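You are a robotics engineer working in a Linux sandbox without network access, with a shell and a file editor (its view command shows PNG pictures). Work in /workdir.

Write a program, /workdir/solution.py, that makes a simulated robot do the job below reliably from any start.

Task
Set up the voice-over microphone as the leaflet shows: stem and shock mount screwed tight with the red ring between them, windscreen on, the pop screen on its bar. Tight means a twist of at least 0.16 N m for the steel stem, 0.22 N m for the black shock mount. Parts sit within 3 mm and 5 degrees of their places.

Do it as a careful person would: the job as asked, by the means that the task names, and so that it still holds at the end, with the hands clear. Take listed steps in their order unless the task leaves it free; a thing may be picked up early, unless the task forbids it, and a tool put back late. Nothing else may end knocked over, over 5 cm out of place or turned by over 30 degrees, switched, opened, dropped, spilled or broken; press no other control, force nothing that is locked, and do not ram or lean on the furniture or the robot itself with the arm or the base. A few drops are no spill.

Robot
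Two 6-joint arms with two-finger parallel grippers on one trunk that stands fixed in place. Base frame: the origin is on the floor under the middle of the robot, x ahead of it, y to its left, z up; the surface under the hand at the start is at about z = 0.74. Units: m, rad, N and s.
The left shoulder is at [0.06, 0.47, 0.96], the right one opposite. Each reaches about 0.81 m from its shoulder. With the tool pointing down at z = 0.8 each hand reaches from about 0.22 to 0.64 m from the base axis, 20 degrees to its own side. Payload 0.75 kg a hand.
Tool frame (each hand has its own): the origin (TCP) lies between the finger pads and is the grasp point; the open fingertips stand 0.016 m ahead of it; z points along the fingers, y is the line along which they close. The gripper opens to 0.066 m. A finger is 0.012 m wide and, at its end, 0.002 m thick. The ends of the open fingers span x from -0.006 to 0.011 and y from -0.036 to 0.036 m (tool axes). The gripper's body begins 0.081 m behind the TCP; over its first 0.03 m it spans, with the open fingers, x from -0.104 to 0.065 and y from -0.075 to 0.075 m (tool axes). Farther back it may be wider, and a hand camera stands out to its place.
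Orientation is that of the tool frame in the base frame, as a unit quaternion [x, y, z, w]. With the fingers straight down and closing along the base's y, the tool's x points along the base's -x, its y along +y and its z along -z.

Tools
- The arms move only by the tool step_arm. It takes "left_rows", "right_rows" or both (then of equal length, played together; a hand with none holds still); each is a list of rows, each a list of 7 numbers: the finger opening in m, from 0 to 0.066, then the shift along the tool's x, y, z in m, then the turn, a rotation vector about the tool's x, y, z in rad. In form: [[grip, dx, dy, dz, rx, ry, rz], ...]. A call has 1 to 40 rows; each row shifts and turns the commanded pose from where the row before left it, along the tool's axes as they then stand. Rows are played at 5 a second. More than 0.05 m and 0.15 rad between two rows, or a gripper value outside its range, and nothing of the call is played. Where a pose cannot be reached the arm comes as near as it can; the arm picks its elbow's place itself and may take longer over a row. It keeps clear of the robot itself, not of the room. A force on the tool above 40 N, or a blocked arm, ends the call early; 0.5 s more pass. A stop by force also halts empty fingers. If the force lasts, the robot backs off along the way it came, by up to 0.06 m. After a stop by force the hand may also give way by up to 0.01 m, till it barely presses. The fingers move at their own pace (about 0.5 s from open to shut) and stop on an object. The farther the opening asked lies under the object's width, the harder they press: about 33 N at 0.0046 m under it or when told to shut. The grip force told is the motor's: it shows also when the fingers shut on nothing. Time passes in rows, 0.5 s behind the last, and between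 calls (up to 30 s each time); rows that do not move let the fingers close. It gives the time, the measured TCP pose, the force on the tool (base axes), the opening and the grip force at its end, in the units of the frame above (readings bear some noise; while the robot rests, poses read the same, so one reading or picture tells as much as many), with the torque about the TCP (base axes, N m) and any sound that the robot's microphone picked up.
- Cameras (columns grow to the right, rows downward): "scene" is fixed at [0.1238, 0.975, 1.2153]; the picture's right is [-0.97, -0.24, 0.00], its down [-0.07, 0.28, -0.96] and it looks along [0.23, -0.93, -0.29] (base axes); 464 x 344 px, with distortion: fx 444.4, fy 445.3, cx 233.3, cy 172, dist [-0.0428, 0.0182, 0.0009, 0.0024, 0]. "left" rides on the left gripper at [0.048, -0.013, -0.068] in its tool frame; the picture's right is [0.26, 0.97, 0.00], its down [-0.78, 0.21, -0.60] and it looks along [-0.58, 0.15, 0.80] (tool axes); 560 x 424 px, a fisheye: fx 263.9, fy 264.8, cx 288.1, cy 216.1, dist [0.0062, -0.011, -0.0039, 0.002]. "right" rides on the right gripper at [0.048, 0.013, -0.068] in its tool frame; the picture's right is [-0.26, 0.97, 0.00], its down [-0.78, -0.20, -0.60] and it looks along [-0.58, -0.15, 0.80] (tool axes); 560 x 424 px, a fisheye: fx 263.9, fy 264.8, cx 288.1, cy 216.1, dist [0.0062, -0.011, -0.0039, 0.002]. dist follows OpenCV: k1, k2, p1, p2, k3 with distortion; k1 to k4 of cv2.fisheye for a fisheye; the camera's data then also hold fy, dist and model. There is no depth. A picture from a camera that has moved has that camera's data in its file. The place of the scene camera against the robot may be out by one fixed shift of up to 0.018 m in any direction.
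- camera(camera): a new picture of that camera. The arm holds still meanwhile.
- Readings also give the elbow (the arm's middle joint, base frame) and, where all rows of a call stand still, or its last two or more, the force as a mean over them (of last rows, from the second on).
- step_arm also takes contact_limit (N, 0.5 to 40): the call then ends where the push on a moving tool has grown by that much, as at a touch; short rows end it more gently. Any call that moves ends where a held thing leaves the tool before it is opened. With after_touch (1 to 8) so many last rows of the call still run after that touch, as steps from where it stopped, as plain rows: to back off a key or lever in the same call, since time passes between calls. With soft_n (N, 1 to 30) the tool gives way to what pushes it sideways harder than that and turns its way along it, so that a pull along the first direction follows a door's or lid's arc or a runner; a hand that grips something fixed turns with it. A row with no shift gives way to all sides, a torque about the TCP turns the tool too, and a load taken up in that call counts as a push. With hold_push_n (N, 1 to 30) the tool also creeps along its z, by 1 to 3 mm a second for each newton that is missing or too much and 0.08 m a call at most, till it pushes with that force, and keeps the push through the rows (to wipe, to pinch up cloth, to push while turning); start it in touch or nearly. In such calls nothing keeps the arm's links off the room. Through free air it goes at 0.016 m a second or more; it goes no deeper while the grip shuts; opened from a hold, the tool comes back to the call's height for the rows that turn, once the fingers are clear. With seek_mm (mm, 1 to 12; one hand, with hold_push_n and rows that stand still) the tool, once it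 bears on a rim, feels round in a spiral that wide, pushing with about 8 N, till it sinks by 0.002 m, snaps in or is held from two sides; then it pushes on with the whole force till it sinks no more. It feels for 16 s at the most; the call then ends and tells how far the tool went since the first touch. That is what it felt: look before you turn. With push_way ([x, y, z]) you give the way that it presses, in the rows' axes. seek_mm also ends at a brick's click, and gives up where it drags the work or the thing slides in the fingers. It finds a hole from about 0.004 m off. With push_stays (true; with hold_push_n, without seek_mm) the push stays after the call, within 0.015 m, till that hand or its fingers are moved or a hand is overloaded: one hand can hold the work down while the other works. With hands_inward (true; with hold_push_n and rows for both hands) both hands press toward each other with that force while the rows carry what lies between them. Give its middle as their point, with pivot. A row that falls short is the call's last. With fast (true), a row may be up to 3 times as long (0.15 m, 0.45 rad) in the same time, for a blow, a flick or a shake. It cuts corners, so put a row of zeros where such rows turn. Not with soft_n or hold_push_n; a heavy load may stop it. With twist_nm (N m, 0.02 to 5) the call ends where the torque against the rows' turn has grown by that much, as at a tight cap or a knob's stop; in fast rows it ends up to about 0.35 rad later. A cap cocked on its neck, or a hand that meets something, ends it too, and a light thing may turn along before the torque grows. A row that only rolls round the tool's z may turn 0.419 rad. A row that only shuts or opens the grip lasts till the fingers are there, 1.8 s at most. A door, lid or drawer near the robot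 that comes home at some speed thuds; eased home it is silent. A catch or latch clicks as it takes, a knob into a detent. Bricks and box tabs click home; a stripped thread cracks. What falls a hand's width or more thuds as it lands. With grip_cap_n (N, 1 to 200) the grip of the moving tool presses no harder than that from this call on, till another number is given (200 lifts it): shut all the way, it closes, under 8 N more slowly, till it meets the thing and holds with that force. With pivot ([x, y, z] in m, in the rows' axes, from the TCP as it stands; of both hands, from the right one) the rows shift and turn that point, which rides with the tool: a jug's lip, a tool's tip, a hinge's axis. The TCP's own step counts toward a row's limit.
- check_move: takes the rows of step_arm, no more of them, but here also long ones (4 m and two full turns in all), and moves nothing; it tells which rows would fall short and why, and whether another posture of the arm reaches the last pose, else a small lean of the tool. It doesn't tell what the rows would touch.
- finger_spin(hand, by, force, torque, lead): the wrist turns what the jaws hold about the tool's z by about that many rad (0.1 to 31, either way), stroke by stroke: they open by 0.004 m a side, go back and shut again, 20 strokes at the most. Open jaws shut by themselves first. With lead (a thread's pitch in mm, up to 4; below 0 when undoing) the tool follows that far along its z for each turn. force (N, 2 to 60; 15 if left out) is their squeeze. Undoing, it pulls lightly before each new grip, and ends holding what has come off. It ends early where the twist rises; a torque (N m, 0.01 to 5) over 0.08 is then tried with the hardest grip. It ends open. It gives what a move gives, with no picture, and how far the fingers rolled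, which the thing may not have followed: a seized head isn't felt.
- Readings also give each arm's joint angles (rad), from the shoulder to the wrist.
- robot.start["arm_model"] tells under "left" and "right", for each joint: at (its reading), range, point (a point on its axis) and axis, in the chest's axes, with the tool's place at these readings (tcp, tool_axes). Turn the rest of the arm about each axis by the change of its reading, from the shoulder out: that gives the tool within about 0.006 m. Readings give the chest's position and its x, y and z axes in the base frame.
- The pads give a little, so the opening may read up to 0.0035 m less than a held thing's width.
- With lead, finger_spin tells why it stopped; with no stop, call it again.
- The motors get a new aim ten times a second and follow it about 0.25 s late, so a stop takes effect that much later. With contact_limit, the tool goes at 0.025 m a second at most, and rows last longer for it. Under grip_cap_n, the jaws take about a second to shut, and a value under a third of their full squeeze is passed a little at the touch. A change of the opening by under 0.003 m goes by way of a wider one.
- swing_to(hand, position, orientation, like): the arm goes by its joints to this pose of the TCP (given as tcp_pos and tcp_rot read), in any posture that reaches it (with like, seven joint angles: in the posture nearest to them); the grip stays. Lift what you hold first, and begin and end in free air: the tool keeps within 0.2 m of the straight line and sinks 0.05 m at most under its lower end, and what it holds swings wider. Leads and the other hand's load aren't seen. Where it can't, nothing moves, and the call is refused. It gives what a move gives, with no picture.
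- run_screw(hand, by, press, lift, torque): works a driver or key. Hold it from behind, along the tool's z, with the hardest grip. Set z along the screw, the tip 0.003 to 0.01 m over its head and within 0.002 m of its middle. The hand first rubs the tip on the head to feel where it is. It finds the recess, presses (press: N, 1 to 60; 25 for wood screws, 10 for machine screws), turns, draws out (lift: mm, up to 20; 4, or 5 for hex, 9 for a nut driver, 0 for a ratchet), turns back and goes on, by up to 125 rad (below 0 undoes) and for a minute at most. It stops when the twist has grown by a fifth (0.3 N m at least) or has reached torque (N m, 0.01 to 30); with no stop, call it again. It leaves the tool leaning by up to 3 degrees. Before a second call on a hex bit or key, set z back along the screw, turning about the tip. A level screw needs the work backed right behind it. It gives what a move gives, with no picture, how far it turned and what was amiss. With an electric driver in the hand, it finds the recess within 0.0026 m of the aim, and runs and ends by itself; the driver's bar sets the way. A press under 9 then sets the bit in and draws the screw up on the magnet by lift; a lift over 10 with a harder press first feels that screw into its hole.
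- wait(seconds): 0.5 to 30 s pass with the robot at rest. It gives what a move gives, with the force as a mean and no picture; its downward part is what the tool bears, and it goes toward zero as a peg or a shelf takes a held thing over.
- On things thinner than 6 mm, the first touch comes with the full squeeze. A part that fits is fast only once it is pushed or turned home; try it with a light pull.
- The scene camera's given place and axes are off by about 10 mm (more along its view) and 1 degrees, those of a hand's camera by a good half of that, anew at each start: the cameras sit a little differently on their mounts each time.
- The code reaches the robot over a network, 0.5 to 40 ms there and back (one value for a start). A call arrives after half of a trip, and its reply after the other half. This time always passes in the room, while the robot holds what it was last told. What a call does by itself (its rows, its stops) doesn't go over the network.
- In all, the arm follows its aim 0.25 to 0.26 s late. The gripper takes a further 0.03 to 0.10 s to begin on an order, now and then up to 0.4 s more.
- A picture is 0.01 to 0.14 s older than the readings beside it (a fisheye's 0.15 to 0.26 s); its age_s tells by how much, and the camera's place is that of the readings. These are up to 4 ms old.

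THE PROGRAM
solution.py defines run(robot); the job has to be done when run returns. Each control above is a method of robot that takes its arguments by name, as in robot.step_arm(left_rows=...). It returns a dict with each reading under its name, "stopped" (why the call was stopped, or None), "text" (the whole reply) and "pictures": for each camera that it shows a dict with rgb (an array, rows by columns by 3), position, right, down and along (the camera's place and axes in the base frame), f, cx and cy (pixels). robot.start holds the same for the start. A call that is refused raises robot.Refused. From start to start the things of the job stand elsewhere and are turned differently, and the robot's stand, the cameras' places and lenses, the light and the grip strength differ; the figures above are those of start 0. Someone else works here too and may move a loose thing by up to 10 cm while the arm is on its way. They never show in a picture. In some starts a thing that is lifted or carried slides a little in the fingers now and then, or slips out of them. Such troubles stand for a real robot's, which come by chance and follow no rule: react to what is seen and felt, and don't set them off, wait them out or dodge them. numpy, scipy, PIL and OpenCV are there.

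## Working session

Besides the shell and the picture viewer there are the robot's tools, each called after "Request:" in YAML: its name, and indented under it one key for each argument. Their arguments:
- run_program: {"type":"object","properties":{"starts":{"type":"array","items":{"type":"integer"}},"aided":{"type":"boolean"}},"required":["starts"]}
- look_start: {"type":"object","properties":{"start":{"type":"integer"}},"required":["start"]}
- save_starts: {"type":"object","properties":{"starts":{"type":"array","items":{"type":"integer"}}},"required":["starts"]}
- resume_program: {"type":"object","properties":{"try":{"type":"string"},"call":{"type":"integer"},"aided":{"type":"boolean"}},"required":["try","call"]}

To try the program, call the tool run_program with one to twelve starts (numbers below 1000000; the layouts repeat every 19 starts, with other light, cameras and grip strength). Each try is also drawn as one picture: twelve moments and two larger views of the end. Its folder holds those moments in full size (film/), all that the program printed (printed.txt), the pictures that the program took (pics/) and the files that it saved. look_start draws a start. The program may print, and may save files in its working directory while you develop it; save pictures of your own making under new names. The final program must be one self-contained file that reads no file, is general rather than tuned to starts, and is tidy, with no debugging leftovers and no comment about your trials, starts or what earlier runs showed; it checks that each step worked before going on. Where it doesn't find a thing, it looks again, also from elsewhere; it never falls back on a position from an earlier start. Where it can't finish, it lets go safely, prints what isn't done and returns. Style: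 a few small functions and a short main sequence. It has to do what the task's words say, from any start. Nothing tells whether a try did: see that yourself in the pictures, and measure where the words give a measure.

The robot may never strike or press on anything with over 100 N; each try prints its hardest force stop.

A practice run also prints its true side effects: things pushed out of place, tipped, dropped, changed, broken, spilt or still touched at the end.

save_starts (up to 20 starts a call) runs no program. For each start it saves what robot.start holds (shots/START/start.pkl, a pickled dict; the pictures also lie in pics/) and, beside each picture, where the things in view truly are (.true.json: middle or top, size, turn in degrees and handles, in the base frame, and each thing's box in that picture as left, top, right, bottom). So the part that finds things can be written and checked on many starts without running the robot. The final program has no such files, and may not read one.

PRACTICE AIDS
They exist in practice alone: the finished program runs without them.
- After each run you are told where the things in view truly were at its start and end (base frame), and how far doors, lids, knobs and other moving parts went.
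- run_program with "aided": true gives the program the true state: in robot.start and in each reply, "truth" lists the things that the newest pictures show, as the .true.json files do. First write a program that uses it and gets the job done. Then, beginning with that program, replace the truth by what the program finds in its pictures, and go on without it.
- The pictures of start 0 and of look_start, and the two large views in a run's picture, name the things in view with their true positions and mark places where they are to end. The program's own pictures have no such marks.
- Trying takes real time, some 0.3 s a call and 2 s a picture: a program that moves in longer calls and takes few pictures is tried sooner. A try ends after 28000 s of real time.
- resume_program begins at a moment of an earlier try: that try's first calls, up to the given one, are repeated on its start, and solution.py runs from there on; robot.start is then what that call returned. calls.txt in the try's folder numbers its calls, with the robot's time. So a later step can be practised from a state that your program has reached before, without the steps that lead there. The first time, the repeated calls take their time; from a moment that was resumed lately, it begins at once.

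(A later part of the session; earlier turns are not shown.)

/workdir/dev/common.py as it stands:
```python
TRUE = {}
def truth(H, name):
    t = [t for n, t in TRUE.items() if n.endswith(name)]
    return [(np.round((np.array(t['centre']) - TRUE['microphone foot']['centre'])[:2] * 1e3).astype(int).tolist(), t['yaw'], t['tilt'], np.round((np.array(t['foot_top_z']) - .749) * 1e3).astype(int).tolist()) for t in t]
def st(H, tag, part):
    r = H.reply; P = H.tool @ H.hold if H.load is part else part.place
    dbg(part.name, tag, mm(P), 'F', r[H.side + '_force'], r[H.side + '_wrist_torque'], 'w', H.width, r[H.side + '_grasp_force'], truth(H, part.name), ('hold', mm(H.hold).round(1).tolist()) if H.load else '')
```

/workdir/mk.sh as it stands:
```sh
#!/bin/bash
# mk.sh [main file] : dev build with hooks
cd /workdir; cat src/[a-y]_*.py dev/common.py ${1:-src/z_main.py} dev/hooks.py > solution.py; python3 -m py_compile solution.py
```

```bash
cd /workdir && grep -E "PRESS|PULL| fed " runs/021_start101/dbg.txt | sed -E "s/\('hold.*//; s/ +/ /g" | cut -c1-220; grep -B6 -A3 FAILED runs/021_start101/dbg.txt | sed -E "s/ +/ /g" | cut -c1-200; grep found runs/021_start101/dbg.txt | sed -E "s/ +/ /g" | grep ring
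```

```text
[68 p18 107s] stem fed [30.68 0.5 23.66 0.13 -0.11 0.02] F [-6.8, -6.5, 9.7] [0.13, 0.03, 0.0] w 0.0241 29.7 [([30, 0], -90.0, 0, [24, 105])] 
[384 p49 466s] ring fed [31.04 0.84 79.82 0.19 -0.33 -0.32] F [-4.3, -4.2, 9.4] [-0.29, 0.16, 0.02] w 0.0364 29.4 [([30, 0], -82.0, 0, [80, 92])] 
[387 p50 468s] ring PRESS 0.004 [31.08 0.94 79.76 0.26 -0.3 -0.21] F [-4.6, -4.4, 9.1] [0.07, -0.11, -0.02] w 0.0364 29.6 [([30, 0], -82.0, 0, [80, 92])] 
[390 p51 471s] ring PRESS 0.008 [31.2 0.97 79.75 0.38 -0.15 -0.14] F [-5.9, -5.2, 13.3] [-0.19, 0.2, -0.03] w 0.036 29.9 [([31, 0], -82.0, 0, [80, 92])] 
[393 p52 474s] ring PRESS 0.012 [31.04 0.5 79.88 0.12 0.3 -0.44] F [-7.2, -6.6, 12.8] [-0.15, 0.1, -0.07] w 0.0349 24.9 [([31, 0], -75.0, 1, [80, 93])] 
[396 p53 478s] ring PRESS 0.016 [31.45 0.99 79.71 0.09 -0.08 -0.61] F [-8.8, -8.5, 19.7] [-0.21, 0.35, 0.01] w 0.0344 29.6 [([31, 0], -72.0, 0, [80, 92])] 
[399 p54 481s] ring PRESS 0.02 [31.29 0.87 79.78 0.21 0.01 -0.52] F [-6.5, -5.7, 18.8] [-0.29, 0.21, 0.02] w 0.0341 29.1 [([31, 0], -72.0, 0, [80, 92])] 
[402 p55 484s] ring PULL [30.2 -0.33 86.33 -0.18 -0.08 -0.14] F [9.5, 7.7, -5.5] [0.21, -0.14, -0.08] w 0.0341 29.4 [([30, -1], -72.0, 1, [86, 99])] 
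[436 p63 521s] shock mount fed [30.23 0.16 96.45 0.07 -0.05 15.47] F [-3.5, -3.0, 9.7] [-0.29, 0.31, 0.18] w 0.0569 30.1 [([30, 0], -75.0, 0, [96, 138])] 
[642 p84 770s] microphone fed [ 31.14 1. 113.08 0.28 -0.37 15.45] F [2.9, 2.5, 11.3] [-0.31, 0.29, 0.01] w 0.0311 30.2 [([31, 1], -75.0, 1, [112, 242])] 
[645 p85 772s] microphone PRESS 0.004 [ 30.99 0.92 113.15 0.23 -0.33 15.46] F [1.1, 0.8, 7.8] [-0.21, 0.2, 0.02] w 0.0311 30.4 [([31, 1], -75.0, 1, [112, 242])] 
[648 p86 775s] microphone PRESS 0.008 [ 31.42 1.34 113.34 0.19 -0.26 15.49] F [1.0, 0.8, 12.8] [-0.31, 0.32, 0.0] w 0.0311 30.3 [([32, 1], -75.0, 1, [112, 242])] 
[651 p87 778s] microphone PRESS 0.012 [ 30.6 0.46 113.72 -0.54 0.75 15.49] F [-0.2, -0.3, 14.0] [-0.21, 0.41, -0.03] w 0.0311 29.6 [([32, 1], -75.0, 2, [111, 243])] 
[654 p88 782s] microphone PRESS 0.016 [ 30.33 0.47 113.36 -0.43 0.73 15.35] F [4.5, 4.1, 6.9] [-0.26, 0.33, 0.02] w 0.0311 30.7 [([31, 1], -75.0, 2, [112, 243])] 
[657 p89 786s] microphone PRESS 0.02 [ 30.24 0.22 113.72 -2. 2.77 15.47] F [-3.0, -1.9, 18.6] [-0.32, 0.24, 0.02] w 0.0311 30.1 [([33, 2], -75.0, 5, [111, 244])] 
[660 p90 788s] microphone PULL [ 30.13 -0.07 117.83 -0.22 0.24 15.35] F [12.5, 10.8, -4.2] [-0.15, 0.1, 0.04] w 0.0311 29.8 [([31, 0], -75.0, 1, [116, 247])] 
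[709 p100 846s] windscreen fed [ 31.91 0.99 206.99 0.75 -0.26 -14.89] F [1.6, 1.0, 10.0] [-0.03, 0.16, 0.0] w 0.0487 30.9 [([33, 1], -15.0, 1, [206, 264])] 
[712 p101 848s] windscreen PRESS 0.004 [ 31.22 0.52 206.85 0.46 -0.19 -15.07] F [0.1, -0.9, 5.5] [0.26, -0.18, -0.03] w 0.0487 29.0 [([32, 0], -16.0, 1, [205, 265])] 
[715 p102 850s] windscreen PRESS 0.008 [ 32.32 1.97 207.01 0.66 -0.77 -14.7 ] F [1.8, 2.3, 11.8] [-0.31, 0.19, 0.0] w 0.0487 30.1 [([33, 2], -15.0, 1, [205, 265])] 
[718 p103 854s] windscreen PRESS 0.012 [ 32.83 1.97 207.3 -0.18 0.45 -15.05] F [4.5, 3.1, 13.8] [-0.17, 0.27, 0.01] w 0.0487 30.2 [([34, 2], -16.0, 2, [205, 265])] 
[721 p104 857s] windscreen PRESS 0.016 [ 31.61 1.39 207.06 1.4 -1.02 -14.8 ] F [7.3, 4.4, 7.6] [-0.17, 0.25, -0.02] w 0.0487 29.9 [([32, 1], -16.0, 0, [206, 264])] 
[724 p105 861s] windscreen PRESS 0.02 [ 32.98 2.38 207.2 -0.41 0.44 -14.81] F [-1.9, -2.0, 14.9] [-0.19, 0.09, -0.02] w 0.0485 29.8 [([35, 3], -16.0, 2, [205, 265])] 
[727 p106 864s] windscreen PULL [ 29.71 0.23 213.87 0.03 -0.01 -14.88] F [10.4, 8.6, -0.2] [0.03, 0.07, -0.02] w 0.0485 30.5 [([31, 1], -16.0, 1, [212, 271])] 
[769 p114 910s] bar fed [-39.22 0.13 6.86 -0.38 -0.59 0.59] F [-3.5, -2.3, 8.9] [-0.31, 0.22, -0.24] w 0.0115 29.9 [([-41, 2], -90.0, 1, [6, 156])] 
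[772 p115 912s] bar PRESS 0.004 [-39.08 -0.03 6.81 -0.35 -0.67 0.4 ] F [-0.6, -1.9, 7.8] [-0.15, 0.12, -0.09] w 0.0115 30.2 [([-42, 1], -91.0, 0, [6, 156])] 
[775 p116 915s] bar PRESS 0.008 [-39.7 -0.33 6.07 -0.54 0.3 0.37] F [-3.6, -3.6, 11.7] [-0.38, 0.21, -0.25] w 0.0115 30.4 [([-42, 1], -91.0, 1, [6, 156])] 
[778 p117 918s] bar PRESS 0.012 [-38.56 -0.68 5.66 -1.11 0.92 0.59] F [-1.0, -0.7, 13.4] [-0.4, 0.15, -0.24] w 0.0112 30.2 [([-40, 2], -91.0, 2, [6, 156])] 
[781 p118 921s] bar PRESS 0.016 [-38.33 -0.68 5.61 -1.19 1.51 0.43] F [-3.8, -3.6, 17.6] [-0.52, 0.1, -0.24] w 0.0112 30.2 [([-39, 2], -91.0, 3, [6, 156])] 
[784 p119 925s] bar PRESS 0.02 [-34.41 -0.61 4.22 -1.12 -1.01 0.81] F [-3.9, -3.5, 18.9] [-0.48, 0.07, -0.22] w 0.0113 29.9 [([-39, 2], -91.0, 3, [6, 156])] 
[787 p120 928s] bar PULL [-32.56 -1.86 13.44 0.39 -3.52 -0.51] F [6.4, 7.8, -7.3] [0.1, -0.13, 0.2] w 0.0112 29.6 [([-40, -1], -92.0, 2, [15, 165])] 
[843 p129 998s] pop screen fed [-41.17 2.23 138.35 0.66 -0.27 -0.07] F [0.9, -0.9, 9.1] [-0.05, 0.13, 0.2] w 0.0152 30.4 [([-41, 3], -91.0, 1, [137, 253])] 
[846 p130 1001s] pop screen PRESS 0.004 [-39.89 0.96 138.24 0.58 0.06 -0.63] F [2.0, 0.6, 8.2] [0.1, 0.18, 0.15] w 0.0152 30.1 [([-40, 2], -91.0, 1, [137, 253])] 
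[849 p131 1004s] pop screen PRESS 0.008 [-39.29 1.73 138.3 0.94 -0.57 -0.39] F [2.0, -0.5, 9.7] [-0.06, 0.05, 0.19] w 0.0152 29.7 [([-40, 2], -91.0, 1, [137, 253])] 
[852 p132 1007s] pop screen PRESS 0.012 [-38.18 2.2 138.22 1.3 -0.82 -0.61] F [-0.2, -0.1, 11.9] [-0.11, 0.0, 0.06] w 0.0152 30.2 [([-39, 2], -91.0, 2, [137, 253])] 
[855 p133 1010s] pop screen PRESS 0.016 [-37.72 3.37 138.19 1.52 -1.02 -0.6 ] F [-1.0, -2.3, 16.2] [-0.1, 0.13, 0.21] w 0.0152 30.1 [([-39, 3], -91.0, 2, [137, 253])] 
[858 p134 1014s] pop screen PRESS 0.02 [-37.43 4.01 138.18 0.26 -0.96 -0.73] F [-3.8, -2.7, 16.6] [-0.02, -0.01, -0.21] w 0.0152 30.0 [([-38, 5], -91.0, 1, [137, 252])] 
[861 p135 1017s] pop screen PULL [-43.78 -2.77 141.87 -0.47 0.73 0.08] F [3.7, 2.3, -5.9] [0.03, -0.04, -0.15] w 0.0152 30.6 [([-43, -1], -91.0, 1, [141, 256])] 
[327 p35 382s] fit correct: share 0.00 n 0 |u| 0.0 d [0. 0. 0. 0. 0. 0.]
[327 p35 382s] fit correct: share 1.00 n 54 |u| 1.2 d [-0. -1. -0.1 -1.5 0. -0.3]
[327 p35 382s] fit fit:ring share 0.98 n 113 |u| 0.7 d [-2.3 0.6 -0.1 0. 0. 0. ]
[330 p36 385s] fit correct: share 0.00 n 0 |u| 0.0 d [0. 0. 0. 0. 0. 0.]
[330 p36 385s] fit correct: share 1.00 n 57 |u| 0.9 d [-0.4 -0.3 0.1 -0.5 -0.4 -0.4]
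[330 p36 385s] fit fit:ring share 0.05 n 114 |u| 0.0 d [-0. -0. -0. 0. 0. 0.]
[330 p36 385s] FAILED the ring is no longer where it was
[334 p36 390s] travel right 0.6 [-85.94 166.88 200.02] [-103.14 -371.15 331.77] [-103.14 -371.15 331.77]
[335 p36 396s] travel left 0.67 [-104.89 540.93 332.05] [-84.03 129.7 220. ] [-84.03 129.7 220. ]
[338 p37 402s] fit correct: share 0.98 n 388 |u| 1.1 d [ -0.8 -0.9 0.2 -1.4 0.4 -15.9]
[41 p11 63s] found ring [-70.31 190.42 0. 0. 0. 0. ] [([-70, 190], -90.0, 0, [0, 12])]
[354 p42 429s] found ring [-16.11 134.61 0. 0. 0. 0. ] [([-13, 134], -82.0, 0, [0, 12])]
```

View /workdir/runs/021_start101/film.png

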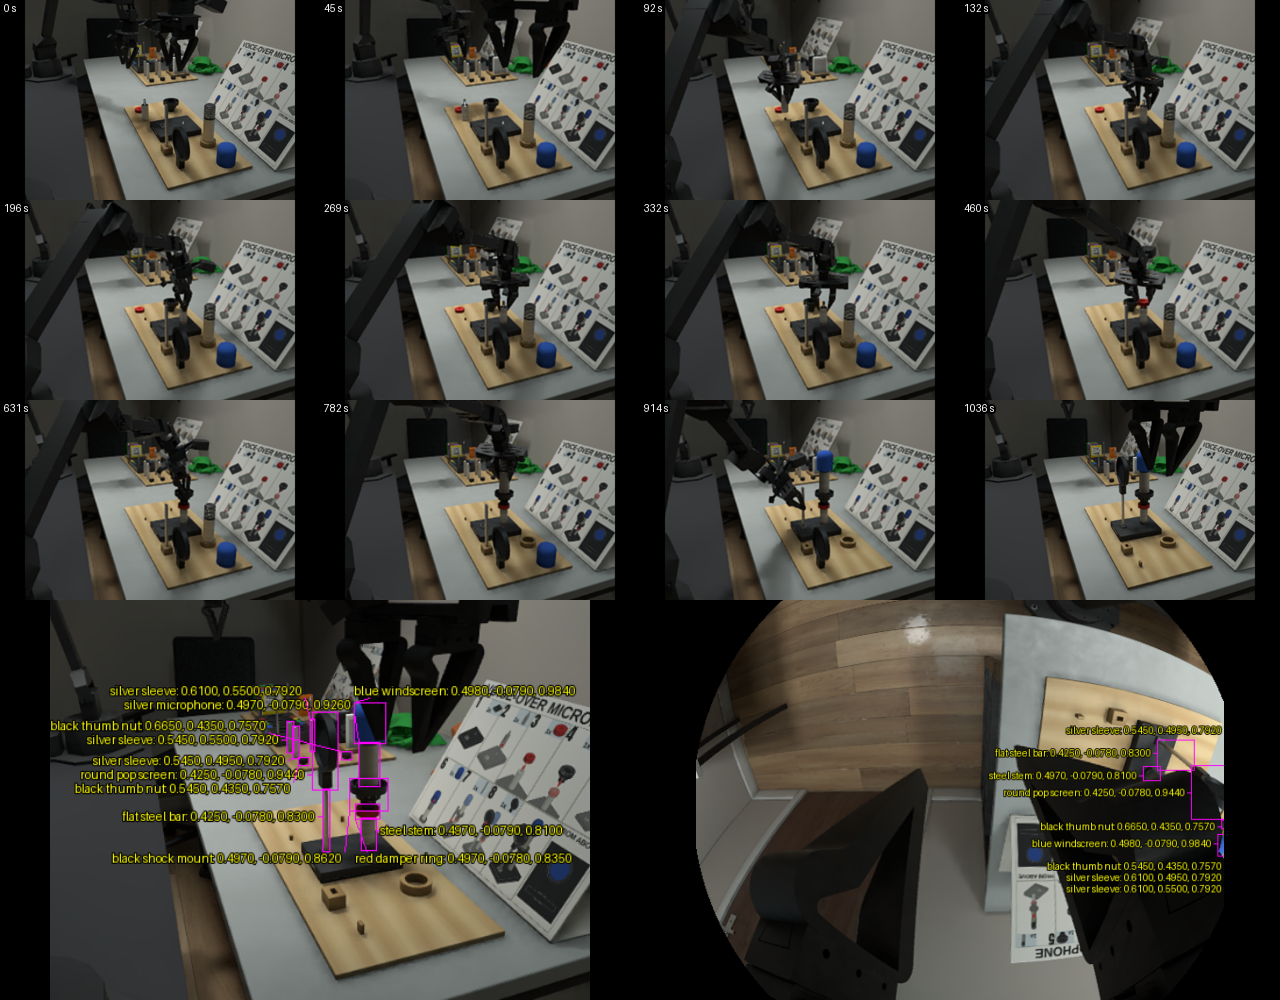

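```bash
cd /workdir && for d in runs/017_* runs/021_*; do echo $d; grep -hE -B1 "(pop screen|bar|windscreen|microphone|ring) gap" $d/dbg.txt | grep -v '^--' | paste - - | sed -E "s/ +/ /g; s/F \[.*w [0-9.]+ [0-9.]+//; s/\|u.*s\] / /; s/^.*fit fit://" | cut -c1-170; done; cat dev/sum.py
```

```text
runs/017_start20
ring share 0.99 n 98  ring gap [29.52 0.1 80.1 -0.06 -0.09 0. ]  [([30, 0], 95.0, 0, [80, 92])] 
microphone share 0.99 n 85  microphone gap [ 30.08 -0.04 113.61 0.16 -0.14 0. ]  [([31, 0], -75.0, 0, [112, 242])] 
windscreen share 1.00 n 69  windscreen gap [ 30.67 0.2 207.03 0.1 -0.03 0. ]  [([31, 1], -120.0, 0, [206, 264])] 
bar share 0.92 n 77  bar gap [-42.29 0.55 6.19 -0.14 -0.07 -0.37]  [([-42, 0], -90.0, 0, [6, 156])] 
pop screen share 0.90 n 186  pop screen gap [-42.61 -0.48 138.5 0.25 -0.01 -0.09]  [([-42, 0], -90.0, 0, [138, 252])] 
runs/017_start33
ring share 0.99 n 97  ring gap [30.1 -0.43 80.03 -0.05 -0.03 0. ]  [([31, 0], -45.0, 0, [80, 92])] 
microphone share 0.97 n 87  microphone gap [ 29.79 -0.08 112.53 0.11 -0.14 0. ]  [([30, 1], -90.0, 0, [112, 242])] 
windscreen share 1.00 n 71  windscreen gap [ 30.59 0.98 205.96 -0.06 -0.1 0. ]  [([31, 1], -78.0, 0, [206, 264])] 
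bar share 1.00 n 61  bar gap [-42.2 -0.3 5.47 -0.06 -0.06 0.53]  [([-42, -1], -89.0, 0, [6, 156])] 
pop screen share 0.34 n 182  pop screen gap [-38.4 -0.57 138.45 0.01 -0.08 -0.59]  [([-35, -1], -89.0, 4, [137, 252])] 
pop screen share 0.92 n 181  pop screen gap [-42.99 -0.16 137.94 0.13 0.28 -0.11]  [([-43, -1], -89.0, 0, [138, 252])] 
runs/017_start35
ring share 0.99 n 94  ring gap [30.55 0.24 80.14 -0.04 0.02 0. ]  [([30, 0], -59.0, 0, [80, 92])] 
microphone share 0.97 n 86  microphone gap [ 29.94 -0.01 113.25 0.12 -0.14 0. ]  [([30, 0], -91.0, 0, [112, 242])] 
windscreen share 1.00 n 70  windscreen gap [ 30.19 -0.24 206.9 0.05 -0.06 0. ]  [([31, -1], 125.0, 0, [206, 264])] 
bar share 0.95 n 77  bar gap [-41.79 -0.23 5.42 -0.27 0.11 0.29]  [([-40, 1], -92.0, 2, [6, 156])] 
pop screen share 0.97 n 184  pop screen gap [-42.6 -0.39 138.32 0.25 -0.01 0.31]  [([-42, 1], -92.0, 0, [138, 252])] 
runs/017_start40
ring share 0.97 n 99  ring gap [30.11 0.26 80.22 -0.02 0.03 0. ]  [([30, 0], -42.0, 0, [80, 92])] 
microphone share 0.98 n 86  microphone gap [ 29.66 -0.71 113.29 0.14 -0.3 0. ]  [([30, -1], -90.0, 0, [112, 242])] 
windscreen share 1.00 n 69  windscreen gap [ 30.11 0.35 206.53 0.01 -0.1 0. ]  [([30, 0], -105.0, 0, [206, 264])] 
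bar share 0.84 n 61  bar gap [-41.82 -0.15 6.33 0.17 0.03 -0.52]  [([-42, 1], -89.0, 0, [6, 156])] 
pop screen share 0.95 n 182  pop screen gap [-43.09 -0.07 138.65 0.34 2.5 -0.26]  [([-40, 1], -91.0, 3, [138, 252])] 
runs/017_start43
ring share 0.97 n 99  ring gap [29.76 0.21 80.05 -0.02 0. 0. ]  [([30, 1], -73.0, 0, [80, 92])] 
microphone share 1.00 n 87  microphone gap [ 29.88 0.03 113.1 0.09 -0.07 0. ]  [([30, 0], -120.0, 0, [112, 242])] 
windscreen share 1.00 n 71  windscreen gap [ 30.47 0.54 206.38 0.04 -0.08 0. ]  [([30, 1], 39.0, 0, [206, 264])] 
bar share 0.96 n 77  bar gap [-41.95 0.33 5.27 0.02 0.03 0.51]  [([-42, 0], -90.0, 0, [6, 156])] 
pop screen share 0.94 n 187  pop screen gap [-42.98 -0.26 138.49 0.3 -0.01 -0.2 ]  [([-43, 0], -90.0, 0, [138, 252])] 
runs/017_start45
ring share 0.96 n 97  ring gap [30.11 -0.52 80.1 -0.03 -0.04 0. ]  [([30, -1], -90.0, 0, [80, 92])] 
microphone share 0.98 n 86  microphone gap [ 29.86 -0.38 113.04 0.23 -0.09 0. ]  [([30, -1], -106.0, 0, [112, 242])] 
windscreen share 1.00 n 70  windscreen gap [ 30.57 0.43 206.84 0.09 0.02 0. ]  [([31, 1], -105.0, 0, [206, 264])] 
bar share 0.95 n 62  bar gap [-42.22 0.01 5.46 -0.14 -0.05 -0.24]  [([-42, 0], -90.0, 0, [6, 156])] 
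pop screen share 0.90 n 187  pop screen gap [-42.79 -0.52 138.53 0.22 -0.07 0.04]  [([-42, 0], -90.0, 0, [138, 252])] 
runs/021_start101
ring share 1.00 n 94  ring gap [29.88 0.98 79.97 0.1 -0.16 0. ]  [([30, 0], -71.0, 0, [80, 92])] 
microphone share 0.98 n 87  microphone gap [ 29.43 -0.51 113.17 0.26 -0.26 0. ]  [([30, -1], -74.0, 0, [112, 242])] 
windscreen share 1.00 n 70  windscreen gap [ 30.12 -0.02 207.09 0.05 -0.05 0. ]  [([31, 0], -16.0, 0, [206, 264])] 
bar share 0.84 n 62  bar gap [-42.07 0.52 5.34 -0.14 -0.02 -0.44]  [([-42, 1], -91.0, 0, [6, 156])] 
pop screen share 0.94 n 188  pop screen gap [-42.69 -0.5 138.47 0.18 0.1 -0.24]  [([-42, 1], -91.0, 0, [138, 252])] 
import sys,re,glob,numpy as np
from show import rundir
for run in sys.argv[1:]:
  for d in ([rundir(run)] if '_' in run else sorted(glob.glob(f'/workdir/runs/{int(run):03d}_*'))):
    out=[]; cur=None; last={}; low=[]
    for l in open(d+'/dbg.txt'):
        if m:=re.search(r"plan ([a-z ]+) ([\d.]+) (\w+) (.*)",l): cur=dict(n=m[1][:4],c=m[2],h=m[3][0],p=m[4].replace(' ',''),o=0,s=0,x=''); out.append(cur)
        if cur and ' over ' in l: cur['o']+=1
        if cur and ' slide ' in l: cur['s']+=1
        if m:=re.search(r"p(\d+) .*fit (\S+.*) share ([\d.]+) n (\d+)",l):
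            if int(m[4])>0 and float(m[3])<.66: low.append(f"p{m[1]}{m[2].split(':')[1][:4] or 'cal'}{m[3]}")
        if m:=re.search(r"\] ([a-z ]+) (shut|lifted|over|fed) .*'hold', (\[.*\])",l):
            h=np.array(eval(m[3]))
            if m[2]!='shut' and (abs(h-last[m[1]])[:3]>3).any(): cur['x']+=f" {m[2]}{(h-last[m[1]]).round().astype(int).tolist()}".replace(', ',',')
            last[m[1]]=h
        if ('FAILED' in l or '<<' in l or 'Traceback' in l):
            if cur: cur['x']+=' !'+l.strip()[:110]
            else: low.append(l.strip()[:110])
    print(d.split('/')[-1],' | '.join(f"{c['n']} {c['h']}{c['p']}{c['c']} {c['o']}/{c['s']}{c['x']}" for c in out),'\n    low:',' '.join(dict.fromkeys(low))[:300])
```

```bash
cd /workdir && ./mk.sh
```

```text
(no output)
```

Request:
run_program:
  starts: [208,233,236,224,200,214,206,17,14,228,237,213]
  aided: true

```text
start 208: the program ran to its end; ended at 938 s after 809 calls; force stops 0; side effects: none; picture: runs/022_start208/film.png
truly, at the start (base frame, m): red damper ring middle [0.457, 0.129, 0.755], turned -79.0 degrees; silver microphone middle [0.575, -0.145, 0.814], turned -90.0 degrees; blue windscreen middle [0.565, -0.225, 0.778], turned -90.0 degrees; flat steel bar middle [0.445, -0.14, 0.824], turned -90.0 degrees; round pop screen middle [0.455, -0.215, 0.806], turned -90.0 degrees; steel stem middle [0.445, 0.08, 0.789], turned -90.0 degrees; black shock mount middle [0.56, 0.12, 0.77], turned -90.0 degrees; microphone foot middle [0.515, -0.03, 0.764], turned -90.0 degrees; microphone parts board middle [0.515, -0.03, 0.755], turned -90.0 degrees
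truly, at the end (base frame, m): red damper ring middle [0.543, -0.033, 0.835], turned -49.0 degrees; silver microphone middle [0.544, -0.033, 0.926], turned -105.0 degrees; blue windscreen middle [0.545, -0.033, 0.984], turned -120.0 degrees; flat steel bar middle [0.472, -0.031, 0.83], turned -92.0 degrees; round pop screen middle [0.472, -0.031, 0.944], turned -92.0 degrees; steel stem middle [0.544, -0.034, 0.81], turned 88.0 degrees; black shock mount middle [0.544, -0.034, 0.862], turned 87.0 degrees; silver sleeve middle [0.595, 0.545, 0.792], turned -90.0 degrees; black thumb nut middle [0.595, 0.485, 0.757], turned -90.0 degrees; silver sleeve middle [0.595, 0.6, 0.792], turned -90.0 degrees; silver sleeve middle [0.66, 0.545, 0.792], turned -90.0 degrees; black thumb nut middle [0.655, 0.485, 0.757], turned -90.0 degrees
The stem is fitted.
The ring is fitted.
The shock mount is fitted.
The microphone is fitted.
The windscreen is fitted.
The bar is fitted.
The pop screen is fitted.
The microphone is set up.

start 233: the program ran to its end; ended at 676 s after 500 calls; force stops 0; side effects: none; picture: runs/022_start233/film.png
truly, at the start (base frame, m): red damper ring middle [0.412, 0.219, 0.755], turned -108.0 degrees; silver microphone middle [0.525, -0.095, 0.814], turned -90.0 degrees; blue windscreen middle [0.534, -0.172, 0.778], turned 38.0 degrees; flat steel bar middle [0.395, -0.09, 0.824], turned -90.0 degrees; round pop screen middle [0.405, -0.165, 0.806], turned -90.0 degrees; steel stem middle [0.395, 0.13, 0.789], turned -90.0 degrees; black shock mount middle [0.51, 0.17, 0.77], turned -90.0 degrees; microphone foot middle [0.465, 0.02, 0.764], turned -90.0 degrees; microphone parts board middle [0.465, 0.02, 0.755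], turned -90.0 degrees
truly, at the end (base frame, m): red damper ring middle [0.497, 0.02, 0.835], turned -64.0 degrees; silver microphone middle [0.525, -0.095, 0.814], turned -90.0 degrees; blue windscreen middle [0.534, -0.172, 0.778], turned 38.0 degrees; flat steel bar middle [0.395, -0.09, 0.824], turned -90.0 degrees; round pop screen middle [0.405, -0.165, 0.806], turned -90.0 degrees; steel stem middle [0.496, 0.021, 0.81], turned 90.0 degrees; black shock mount middle [0.504, 0.149, 0.77], turned -83.0 degrees
The stem is fitted.
The ring is fitted.
Trouble: the shock mount has slipped out of the fingers.
Trouble: the shock mount is not found.
Trouble: the shock mount is not found.
Trouble: the shock mount is not found.
Trouble: the shock mount is not found.
Trouble: the shock mount is not found.
Giving up: the shock mount could not be fitted.
Not done: shock mount, microphone, windscreen, bar, pop screen.

start 236: the program ran to its end; ended at 743 s after 607 calls; force stops 0; side effects: none; picture: runs/022_start236/film.png
truly, at the start (base frame, m): red damper ring middle [0.308, 0.09, 0.755], turned -9.0 degrees; silver microphone middle [0.425, -0.195, 0.814], turned -90.0 degrees; blue windscreen middle [0.434, -0.263, 0.778], turned -70.0 degrees; flat steel bar middle [0.295, -0.19, 0.824], turned -90.0 degrees; round pop screen middle [0.305, -0.265, 0.806], turned -90.0 degrees; steel stem middle [0.31, 0.013, 0.789], turned 96.0 degrees; black shock mount middle [0.41, 0.07, 0.77], turned -90.0 degrees; microphone foot middle [0.365, -0.08, 0.764], turned -90.0 degrees; microphone parts board middle [0.365, -0.08, 0.755], turned -90.0 degrees; microphone leaflet middle [0.65, -0.142, 0.873], turned -92.0 degrees
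truly, at the end (base frame, m): red damper ring middle [0.396, -0.079, 0.835], turned -9.0 degrees; silver microphone middle [0.396, -0.079, 0.926], turned -90.0 degrees; blue windscreen middle [0.396, -0.079, 0.984], turned -72.0 degrees; flat steel bar middle [0.323, -0.079, 0.83], turned -91.0 degrees; round pop screen middle [0.324, -0.079, 0.944], turned -91.0 degrees; steel stem middle [0.396, -0.079, 0.81], turned -85.0 degrees; black shock mount middle [0.396, -0.079, 0.862], turned 72.0 degrees; silver sleeve middle [0.445, 0.495, 0.792], turned -90.0 degrees; silver sleeve middle [0.445, 0.55, 0.792], turned -90.0 degrees; black thumb nut middle [0.445, 0.435, 0.757], turned -90.0 degrees; silver sleeve middle [0.51, 0.55, 0.792], turned -90.0 degrees; black thumb nut middle [0.565, 0.435, 0.757], turned -90.0 degrees; white dust filter middle [0.625, 0.485, 0.802], turned -90.0 degrees; black fan cassette middle [0.625, 0.545, 0.798], turned -90.0 degrees; black thumb nut middle [0.625, 0.435, 0.757], turned -90.0 degrees; drive chassis middle [0.478, 0.74, 0.817], turned -90.0 degrees
The stem is fitted.
The ring is fitted.
The shock mount is fitted.
The microphone is fitted.
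The windscreen is fitted.
The bar is fitted.
The pop screen is fitted.
The microphone is set up.

start 224: the program ran to its end; ended at 882 s after 763 calls; force stops 0; side effects: none; picture: runs/022_start224/film.png
truly, at the start (base frame, m): red damper ring middle [0.295, 0.21, 0.755], turned -90.0 degrees; silver microphone middle [0.425, -0.095, 0.814], turned -90.0 degrees; blue windscreen middle [0.418, -0.166, 0.778], turned -117.0 degrees; flat steel bar middle [0.295, -0.09, 0.824], turned -90.0 degrees; round pop screen middle [0.305, -0.165, 0.806], turned -90.0 degrees; steel stem middle [0.296, 0.146, 0.789], turned 22.0 degrees; black shock mount middle [0.41, 0.17, 0.77], turned -90.0 degrees; microphone foot middle [0.365, 0.02, 0.764], turned -90.0 degrees; microphone parts board middle [0.365, 0.02, 0.755], turned -90.0 degrees; microphone leaflet middle [0.639, -0.03, 0.873], turned -87.0 degrees
truly, at the end (base frame, m): red damper ring middle [0.397, 0.019, 0.835], turned -86.0 degrees; silver microphone middle [0.398, 0.02, 0.926], turned -90.0 degrees; blue windscreen middle [0.398, 0.02, 0.984], turned -147.0 degrees; flat steel bar middle [0.325, 0.019, 0.83], turned -90.0 degrees; round pop screen middle [0.325, 0.019, 0.944], turned -90.0 degrees; steel stem middle [0.397, 0.02, 0.81], turned -158.0 degrees; black shock mount middle [0.397, 0.02, 0.862], turned 71.0 degrees; black thumb nut middle [0.565, 0.535, 0.757], turned -90.0 degrees; white dust filter middle [0.625, 0.585, 0.802], turned -90.0 degrees; black thumb nut middle [0.625, 0.535, 0.757], turned -90.0 degrees; black fan cassette middle [0.625, 0.645, 0.798], turned -90.0 degrees
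The stem is fitted.
The ring is fitted.
The shock mount is fitted.
The microphone is fitted.
The windscreen is fitted.
The bar is fitted.
The pop screen is fitted.
The microphone is set up.

start 200: the program ran to its end; ended at 669 s after 506 calls; force stops 0; side effects: none; picture: runs/022_start200/film.png
truly, at the start (base frame, m): red damper ring middle [0.445, 0.11, 0.755], turned -90.0 degrees; silver microphone middle [0.575, -0.195, 0.814], turned -90.0 degrees; blue windscreen middle [0.565, -0.275, 0.778], turned -90.0 degrees; flat steel bar middle [0.445, -0.19, 0.824], turned -90.0 degrees; round pop screen middle [0.455, -0.265, 0.806], turned -90.0 degrees; steel stem middle [0.445, 0.03, 0.789], turned -90.0 degrees; black shock mount middle [0.56, 0.07, 0.77], turned -90.0 degrees; silver sleeve middle [0.595, 0.55, 0.792], turned -90.0 degrees; microphone foot middle [0.515, -0.08, 0.764], turned -90.0 degrees; drive chassis middle [0.628, 0.74, 0.817], turned -90.0 degrees; silver sleeve middle [0.595, 0.495, 0.792], turned -90.0 degrees; microphone parts board middle [0.515, -0.08, 0.755], turned -90.0 degrees; silver sleeve middle [0.66, 0.55, 0.792], turned -90.0 degrees; silver sleeve middle [0.66, 0.495, 0.792], turned -90.0 degrees; black thumb nut middle [0.595, 0.435, 0.757], turned -90.0 degrees; drive parts board middle [0.7, 0.74, 0.752], turned -90.0 degrees
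truly, at the end (base frame, m): red damper ring middle [0.544, -0.081, 0.835], turned -109.0 degrees; silver microphone middle [0.575, -0.195, 0.814], turned -90.0 degrees; blue windscreen middle [0.565, -0.275, 0.778], turned -90.0 degrees; flat steel bar middle [0.445, -0.19, 0.824], turned -90.0 degrees; round pop screen middle [0.455, -0.265, 0.806], turned -90.0 degrees; steel stem middle [0.544, -0.081, 0.81], turned 89.0 degrees; black shock mount middle [0.557, 0.046, 0.77], turned -54.0 degrees; silver sleeve middle [0.595, 0.495, 0.792], turned -90.0 degrees; silver sleeve middle [0.595, 0.55, 0.792], turned -90.0 degrees; black thumb nut middle [0.595, 0.435, 0.757], turned -90.0 degrees; silver sleeve middle [0.66, 0.495, 0.792], turned -90.0 degrees; silver sleeve middle [0.66, 0.55, 0.792], turned -90.0 degrees; black thumb nut middle [0.655, 0.435, 0.757], turned -90.0 degrees
The stem is fitted.
The ring is fitted.
Trouble: the shock mount has slipped out of the fingers.
Trouble: the shock mount is not found.
Trouble: the shock mount is not found.
Trouble: the shock mount is not found.
Trouble: the shock mount is not found.
Trouble: the shock mount is not found.
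Giving up: the shock mount could not be fitted.
Not done: shock mount, microphone, windscreen, bar, pop screen.

start 214: the program ran to its end; ended at 1158 s after 966 calls; force stops 0; side effects: none; picture: runs/022_start214/film.png
truly, at the start (base frame, m): red damper ring middle [0.412, 0.219, 0.755], turned -108.0 degrees; silver microphone middle [0.525, -0.095, 0.814], turned -90.0 degrees; blue windscreen middle [0.534, -0.172, 0.778], turned 38.0 degrees; flat steel bar middle [0.395, -0.09, 0.824], turned -90.0 degrees; round pop screen middle [0.405, -0.165, 0.806], turned -90.0 degrees; steel stem middle [0.395, 0.13, 0.789], turned -90.0 degrees; black shock mount middle [0.51, 0.17, 0.77], turned -90.0 degrees; microphone foot middle [0.465, 0.02, 0.764], turned -90.0 degrees; microphone parts board middle [0.465, 0.02, 0.755], turned -90.0 degrees; microphone leaflet middle [0.751, -0.035, 0.873], turned -90.0 degrees
truly, at the end (base frame, m): red damper ring middle [0.497, 0.027, 0.835], turned -66.0 degrees; silver microphone middle [0.498, 0.028, 0.926], turned -154.0 degrees; blue windscreen middle [0.499, 0.028, 0.984], turned 24.0 degrees; flat steel bar middle [0.425, 0.024, 0.83], turned -88.0 degrees; round pop screen middle [0.426, 0.024, 0.944], turned -88.0 degrees; steel stem middle [0.498, 0.027, 0.81], turned 92.0 degrees; black shock mount middle [0.498, 0.027, 0.862], turned 90.0 degrees; black thumb nut middle [0.545, 0.535, 0.757], turned -90.0 degrees; silver sleeve middle [0.61, 0.595, 0.792], turned -90.0 degrees; black thumb nut middle [0.605, 0.535, 0.757], turned -90.0 degrees; silver sleeve middle [0.61, 0.65, 0.792], turned -90.0 degrees
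The stem is fitted.
The ring is fitted.
The shock mount is fitted.
Trouble: the microphone does not go into its seat.
The microphone is fitted.
The windscreen is fitted.
The bar is fitted.
The pop screen is fitted.
The microphone is set up.

start 206: the program ran to its end; ended at 885 s after 769 calls; force stops 0; side effects: none; picture: runs/022_start206/film.png
truly, at the start (base frame, m): red damper ring middle [0.395, 0.16, 0.755], turned -90.0 degrees; silver microphone middle [0.525, -0.145, 0.814], turned -90.0 degrees; blue windscreen middle [0.513, -0.206, 0.778], turned 170.0 degrees; flat steel bar middle [0.395, -0.14, 0.824], turned -90.0 degrees; round pop screen middle [0.405, -0.215, 0.806], turned -90.0 degrees; steel stem middle [0.395, 0.08, 0.789], turned -90.0 degrees; black shock mount middle [0.51, 0.12, 0.77], turned -90.0 degrees; microphone foot middle [0.465, -0.03, 0.764], turned -90.0 degrees; microphone parts board middle [0.465, -0.03, 0.755], turned -90.0 degrees
truly, at the end (base frame, m): red damper ring middle [0.495, -0.032, 0.835], turned -60.0 degrees; silver microphone middle [0.495, -0.031, 0.926], turned -91.0 degrees; blue windscreen middle [0.496, -0.032, 0.984], turned 126.0 degrees; flat steel bar middle [0.422, -0.031, 0.83], turned -91.0 degrees; round pop screen middle [0.423, -0.03, 0.944], turned -91.0 degrees; steel stem middle [0.495, -0.032, 0.81], turned 89.0 degrees; black shock mount middle [0.495, -0.032, 0.862], turned 85.0 degrees; silver sleeve middle [0.545, 0.545, 0.792], turned -90.0 degrees; black thumb nut middle [0.545, 0.485, 0.757], turned -90.0 degrees; silver sleeve middle [0.545, 0.6, 0.792], turned -90.0 degrees; silver sleeve middle [0.61, 0.545, 0.792], turned -90.0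 degrees; black thumb nut middle [0.605, 0.485, 0.757], turned -90.0 degrees; silver sleeve middle [0.61, 0.6, 0.792], turned -90.0 degrees
The stem is fitted.
The ring is fitted.
The shock mount is fitted.
The microphone is fitted.
The windscreen is fitted.
The bar is fitted.
The pop screen is fitted.
The microphone is set up.

start 17: the program ran to its end; ended at 902 s after 804 calls; force stops 0; side effects: none; picture: runs/022_start17/film.png
truly, at the start (base frame, m): red damper ring middle [0.395, 0.16, 0.755], turned -90.0 degrees; silver microphone middle [0.525, -0.145, 0.814], turned -90.0 degrees; blue windscreen middle [0.497, -0.236, 0.778], turned 45.0 degrees; flat steel bar middle [0.395, -0.14, 0.824], turned -90.0 degrees; round pop screen middle [0.405, -0.215, 0.806], turned -90.0 degrees; steel stem middle [0.408, 0.07, 0.789], turned -148.0 degrees; black shock mount middle [0.51, 0.12, 0.77], turned -90.0 degrees; microphone foot middle [0.465, -0.03, 0.764], turned -90.0 degrees; microphone parts board middle [0.465, -0.03, 0.755], turned -90.0 degrees
truly, at the end (base frame, m): red damper ring middle [0.498, -0.032, 0.835], turned -61.0 degrees; silver microphone middle [0.498, -0.032, 0.926], turned -105.0 degrees; blue windscreen middle [0.498, -0.031, 0.984], turned 0.0 degrees; flat steel bar middle [0.425, -0.03, 0.83], turned -91.0 degrees; round pop screen middle [0.425, -0.03, 0.944], turned -92.0 degrees; steel stem middle [0.497, -0.032, 0.81], turned 30.0 degrees; black shock mount middle [0.497, -0.032, 0.862], turned 86.0 degrees; silver sleeve middle [0.61, 0.545, 0.792], turned -90.0 degrees; black thumb nut middle [0.605, 0.485, 0.757], turned -90.0 degrees
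The stem is fitted.
The ring is fitted.
The shock mount is fitted.
The microphone is fitted.
The windscreen is fitted.
The bar is fitted.
The pop screen is fitted.
The microphone is set up.

start 14: the program ran to its end; ended at 961 s after 840 calls; force stops 0; side effects: none; picture: runs/022_start14/film.png
truly, at the start (base frame, m): red damper ring middle [0.445, 0.21, 0.755], turned -90.0 degrees; silver microphone middle [0.575, -0.095, 0.814], turned -90.0 degrees; blue windscreen middle [0.576, -0.177, 0.778], turned -63.0 degrees; flat steel bar middle [0.445, -0.09, 0.824], turned -90.0 degrees; round pop screen middle [0.455, -0.165, 0.806], turned -90.0 degrees; steel stem middle [0.445, 0.13, 0.789], turned -90.0 degrees; black shock mount middle [0.568, 0.186, 0.77], turned -23.0 degrees; microphone foot middle [0.515, 0.02, 0.764], turned -90.0 degrees; microphone parts board middle [0.515, 0.02, 0.755], turned -90.0 degrees
truly, at the end (base frame, m): red damper ring middle [0.546, 0.022, 0.835], turned -114.0 degrees; silver microphone middle [0.547, 0.022, 0.926], turned -91.0 degrees; blue windscreen middle [0.547, 0.022, 0.984], turned -94.0 degrees; flat steel bar middle [0.475, 0.022, 0.83], turned -90.0 degrees; round pop screen middle [0.474, 0.022, 0.944], turned -90.0 degrees; steel stem middle [0.547, 0.022, 0.81], turned 121.0 degrees; black shock mount middle [0.547, 0.022, 0.862], turned 150.0 degrees; black thumb nut middle [0.595, 0.535, 0.757], turned -90.0 degrees
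The stem is fitted.
Trouble: the ring is no longer where it was.
The ring is fitted.
The shock mount is fitted.
The microphone is fitted.
The windscreen is fitted.
The bar is fitted.
The pop screen is fitted.
The microphone is set up.

start 228: the program ran to its end; ended at 898 s after 760 calls; force stops 0; side effects: none; picture: runs/022_start228/film.png
truly, at the start (base frame, m): red damper ring middle [0.41, 0.129, 0.755], turned 51.0 degrees; silver microphone middle [0.525, -0.195, 0.814], turned -90.0 degrees; blue windscreen middle [0.515, -0.275, 0.778], turned -90.0 degrees; flat steel bar middle [0.395, -0.19, 0.824], turned -90.0 degrees; round pop screen middle [0.405, -0.265, 0.806], turned -90.0 degrees; steel stem middle [0.395, 0.03, 0.789], turned -90.0 degrees; black shock mount middle [0.51, 0.07, 0.77], turned -90.0 degrees; microphone foot middle [0.465, -0.08, 0.764], turned -90.0 degrees; microphone parts board middle [0.465, -0.08, 0.755], turned -90.0 degrees
truly, at the end (base frame, m): red damper ring middle [0.494, -0.084, 0.835], turned 48.0 degrees; silver microphone middle [0.495, -0.083, 0.926], turned -90.0 degrees; blue windscreen middle [0.495, -0.082, 0.984], turned -120.0 degrees; flat steel bar middle [0.422, -0.08, 0.83], turned -92.0 degrees; round pop screen middle [0.422, -0.08, 0.944], turned -92.0 degrees; steel stem middle [0.495, -0.083, 0.81], turned 88.0 degrees; black shock mount middle [0.495, -0.083, 0.862], turned 71.0 degrees; silver sleeve middle [0.545, 0.495, 0.792], turned -90.0 degrees; silver sleeve middle [0.545, 0.55, 0.792], turned -90.0 degrees; black thumb nut middle [0.545, 0.435, 0.757], turned -90.0 degrees; silver sleeve middle [0.61, 0.495, 0.792], turned -90.0 degrees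; silver sleeve middle [0.61, 0.55, 0.792], turned -90.0 degrees; black thumb nut middle [0.605, 0.435, 0.757], turned -90.0 degrees
The stem is fitted.
Trouble: the ring is no longer where it was.
The ring is fitted.
The shock mount is fitted.
The microphone is fitted.
The windscreen is fitted.
The bar is fitted.
The pop screen is fitted.
The microphone is set up.

start 237: the program ran to its end; ended at 39 s after 34 calls; force stops 0; side effects: none; picture: runs/022_start237/film.png
truly, at the start (base frame, m): red damper ring middle [0.401, 0.225, 0.755], turned -75.0 degrees; silver microphone middle [0.525, -0.095, 0.814], turned -90.0 degrees; blue windscreen middle [0.515, -0.175, 0.778], turned -90.0 degrees; flat steel bar middle [0.395, -0.09, 0.824], turned -90.0 degrees; round pop screen middle [0.405, -0.165, 0.806], turned -90.0 degrees; steel stem middle [0.407, 0.114, 0.789], turned 29.0 degrees; black shock mount middle [0.51, 0.17, 0.77], turned -90.0 degrees; microphone foot middle [0.465, 0.02, 0.764], turned -90.0 degrees; microphone parts board middle [0.465, 0.02, 0.755], turned -90.0 degrees
truly, at the end (base frame, m): red damper ring middle [0.401, 0.225, 0.755], turned -75.0 degrees; silver microphone middle [0.525, -0.095, 0.814], turned -90.0 degrees; blue windscreen middle [0.515, -0.175, 0.778], turned -90.0 degrees; flat steel bar middle [0.395, -0.09, 0.824], turned -90.0 degrees; round pop screen middle [0.405, -0.165, 0.806], turned -90.0 degrees; steel stem middle [0.407, 0.114, 0.789], turned 29.0 degrees; black shock mount middle [0.51, 0.17, 0.77], turned -90.0 degrees; microphone foot middle [0.465, 0.02, 0.764], turned -90.0 degrees; microphone parts board middle [0.465, 0.02, 0.755], turned -90.0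 degrees; silver sleeve middle [0.545, 0.595, 0.792], turned -90.0 degrees; black thumb nut middle [0.545, 0.535, 0.757], turned -90.0 degrees; microphone leaflet middle [0.717, -0.027, 0.873], turned -86.0 degrees; silver sleeve middle [0.545, 0.65, 0.792], turned -90.0 degrees; silver sleeve middle [0.61, 0.595, 0.792], turned -90.0 degrees; black thumb nut middle [0.605, 0.535, 0.757], turned -90.0 degrees; silver sleeve middle [0.61, 0.65, 0.792], turned -90.0 degrees
Giving up: the right hand's way is blocked.
Not done: stem, ring, shock mount, microphone, windscreen, bar, pop screen.

start 213: the program ran to its end; ended at 896 s after 767 calls; force stops 0; side effects: none; picture: runs/022_start213/film.png
truly, at the start (base frame, m): red damper ring middle [0.445, 0.21, 0.755], turned -90.0 degrees; silver microphone middle [0.575, -0.095, 0.814], turned -90.0 degrees; blue windscreen middle [0.576, -0.168, 0.778], turned 74.0 degrees; flat steel bar middle [0.445, -0.09, 0.824], turned -90.0 degrees; round pop screen middle [0.455, -0.165, 0.806], turned -90.0 degrees; steel stem middle [0.445, 0.13, 0.789], turned -90.0 degrees; black shock mount middle [0.56, 0.17, 0.77], turned -90.0 degrees; microphone foot middle [0.515, 0.02, 0.764], turned -90.0 degrees; microphone parts board middle [0.515, 0.02, 0.755], turned -90.0 degrees
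truly, at the end (base frame, m): red damper ring middle [0.545, 0.024, 0.835], turned -64.0 degrees; silver microphone middle [0.545, 0.023, 0.926], turned -90.0 degrees; blue windscreen middle [0.546, 0.024, 0.984], turned 45.0 degrees; flat steel bar middle [0.473, 0.023, 0.83], turned -89.0 degrees; round pop screen middle [0.473, 0.022, 0.944], turned -90.0 degrees; steel stem middle [0.545, 0.023, 0.81], turned 121.0 degrees; black shock mount middle [0.545, 0.023, 0.862], turned 98.0 degrees; silver sleeve middle [0.595, 0.595, 0.792], turned -90.0 degrees; black thumb nut middle [0.595, 0.535, 0.757], turned -90.0 degrees; silver sleeve middle [0.595, 0.65, 0.792], turned -90.0 degrees; silver sleeve middle [0.66, 0.595, 0.792], turned -90.0 degrees; black thumb nut middle [0.655, 0.535, 0.757], turned -90.0 degrees
The stem is fitted.
The ring is fitted.
The shock mount is fitted.
The microphone is fitted.
The windscreen is fitted.
The bar is fitted.
The pop screen is fitted.
The microphone is set up.
```

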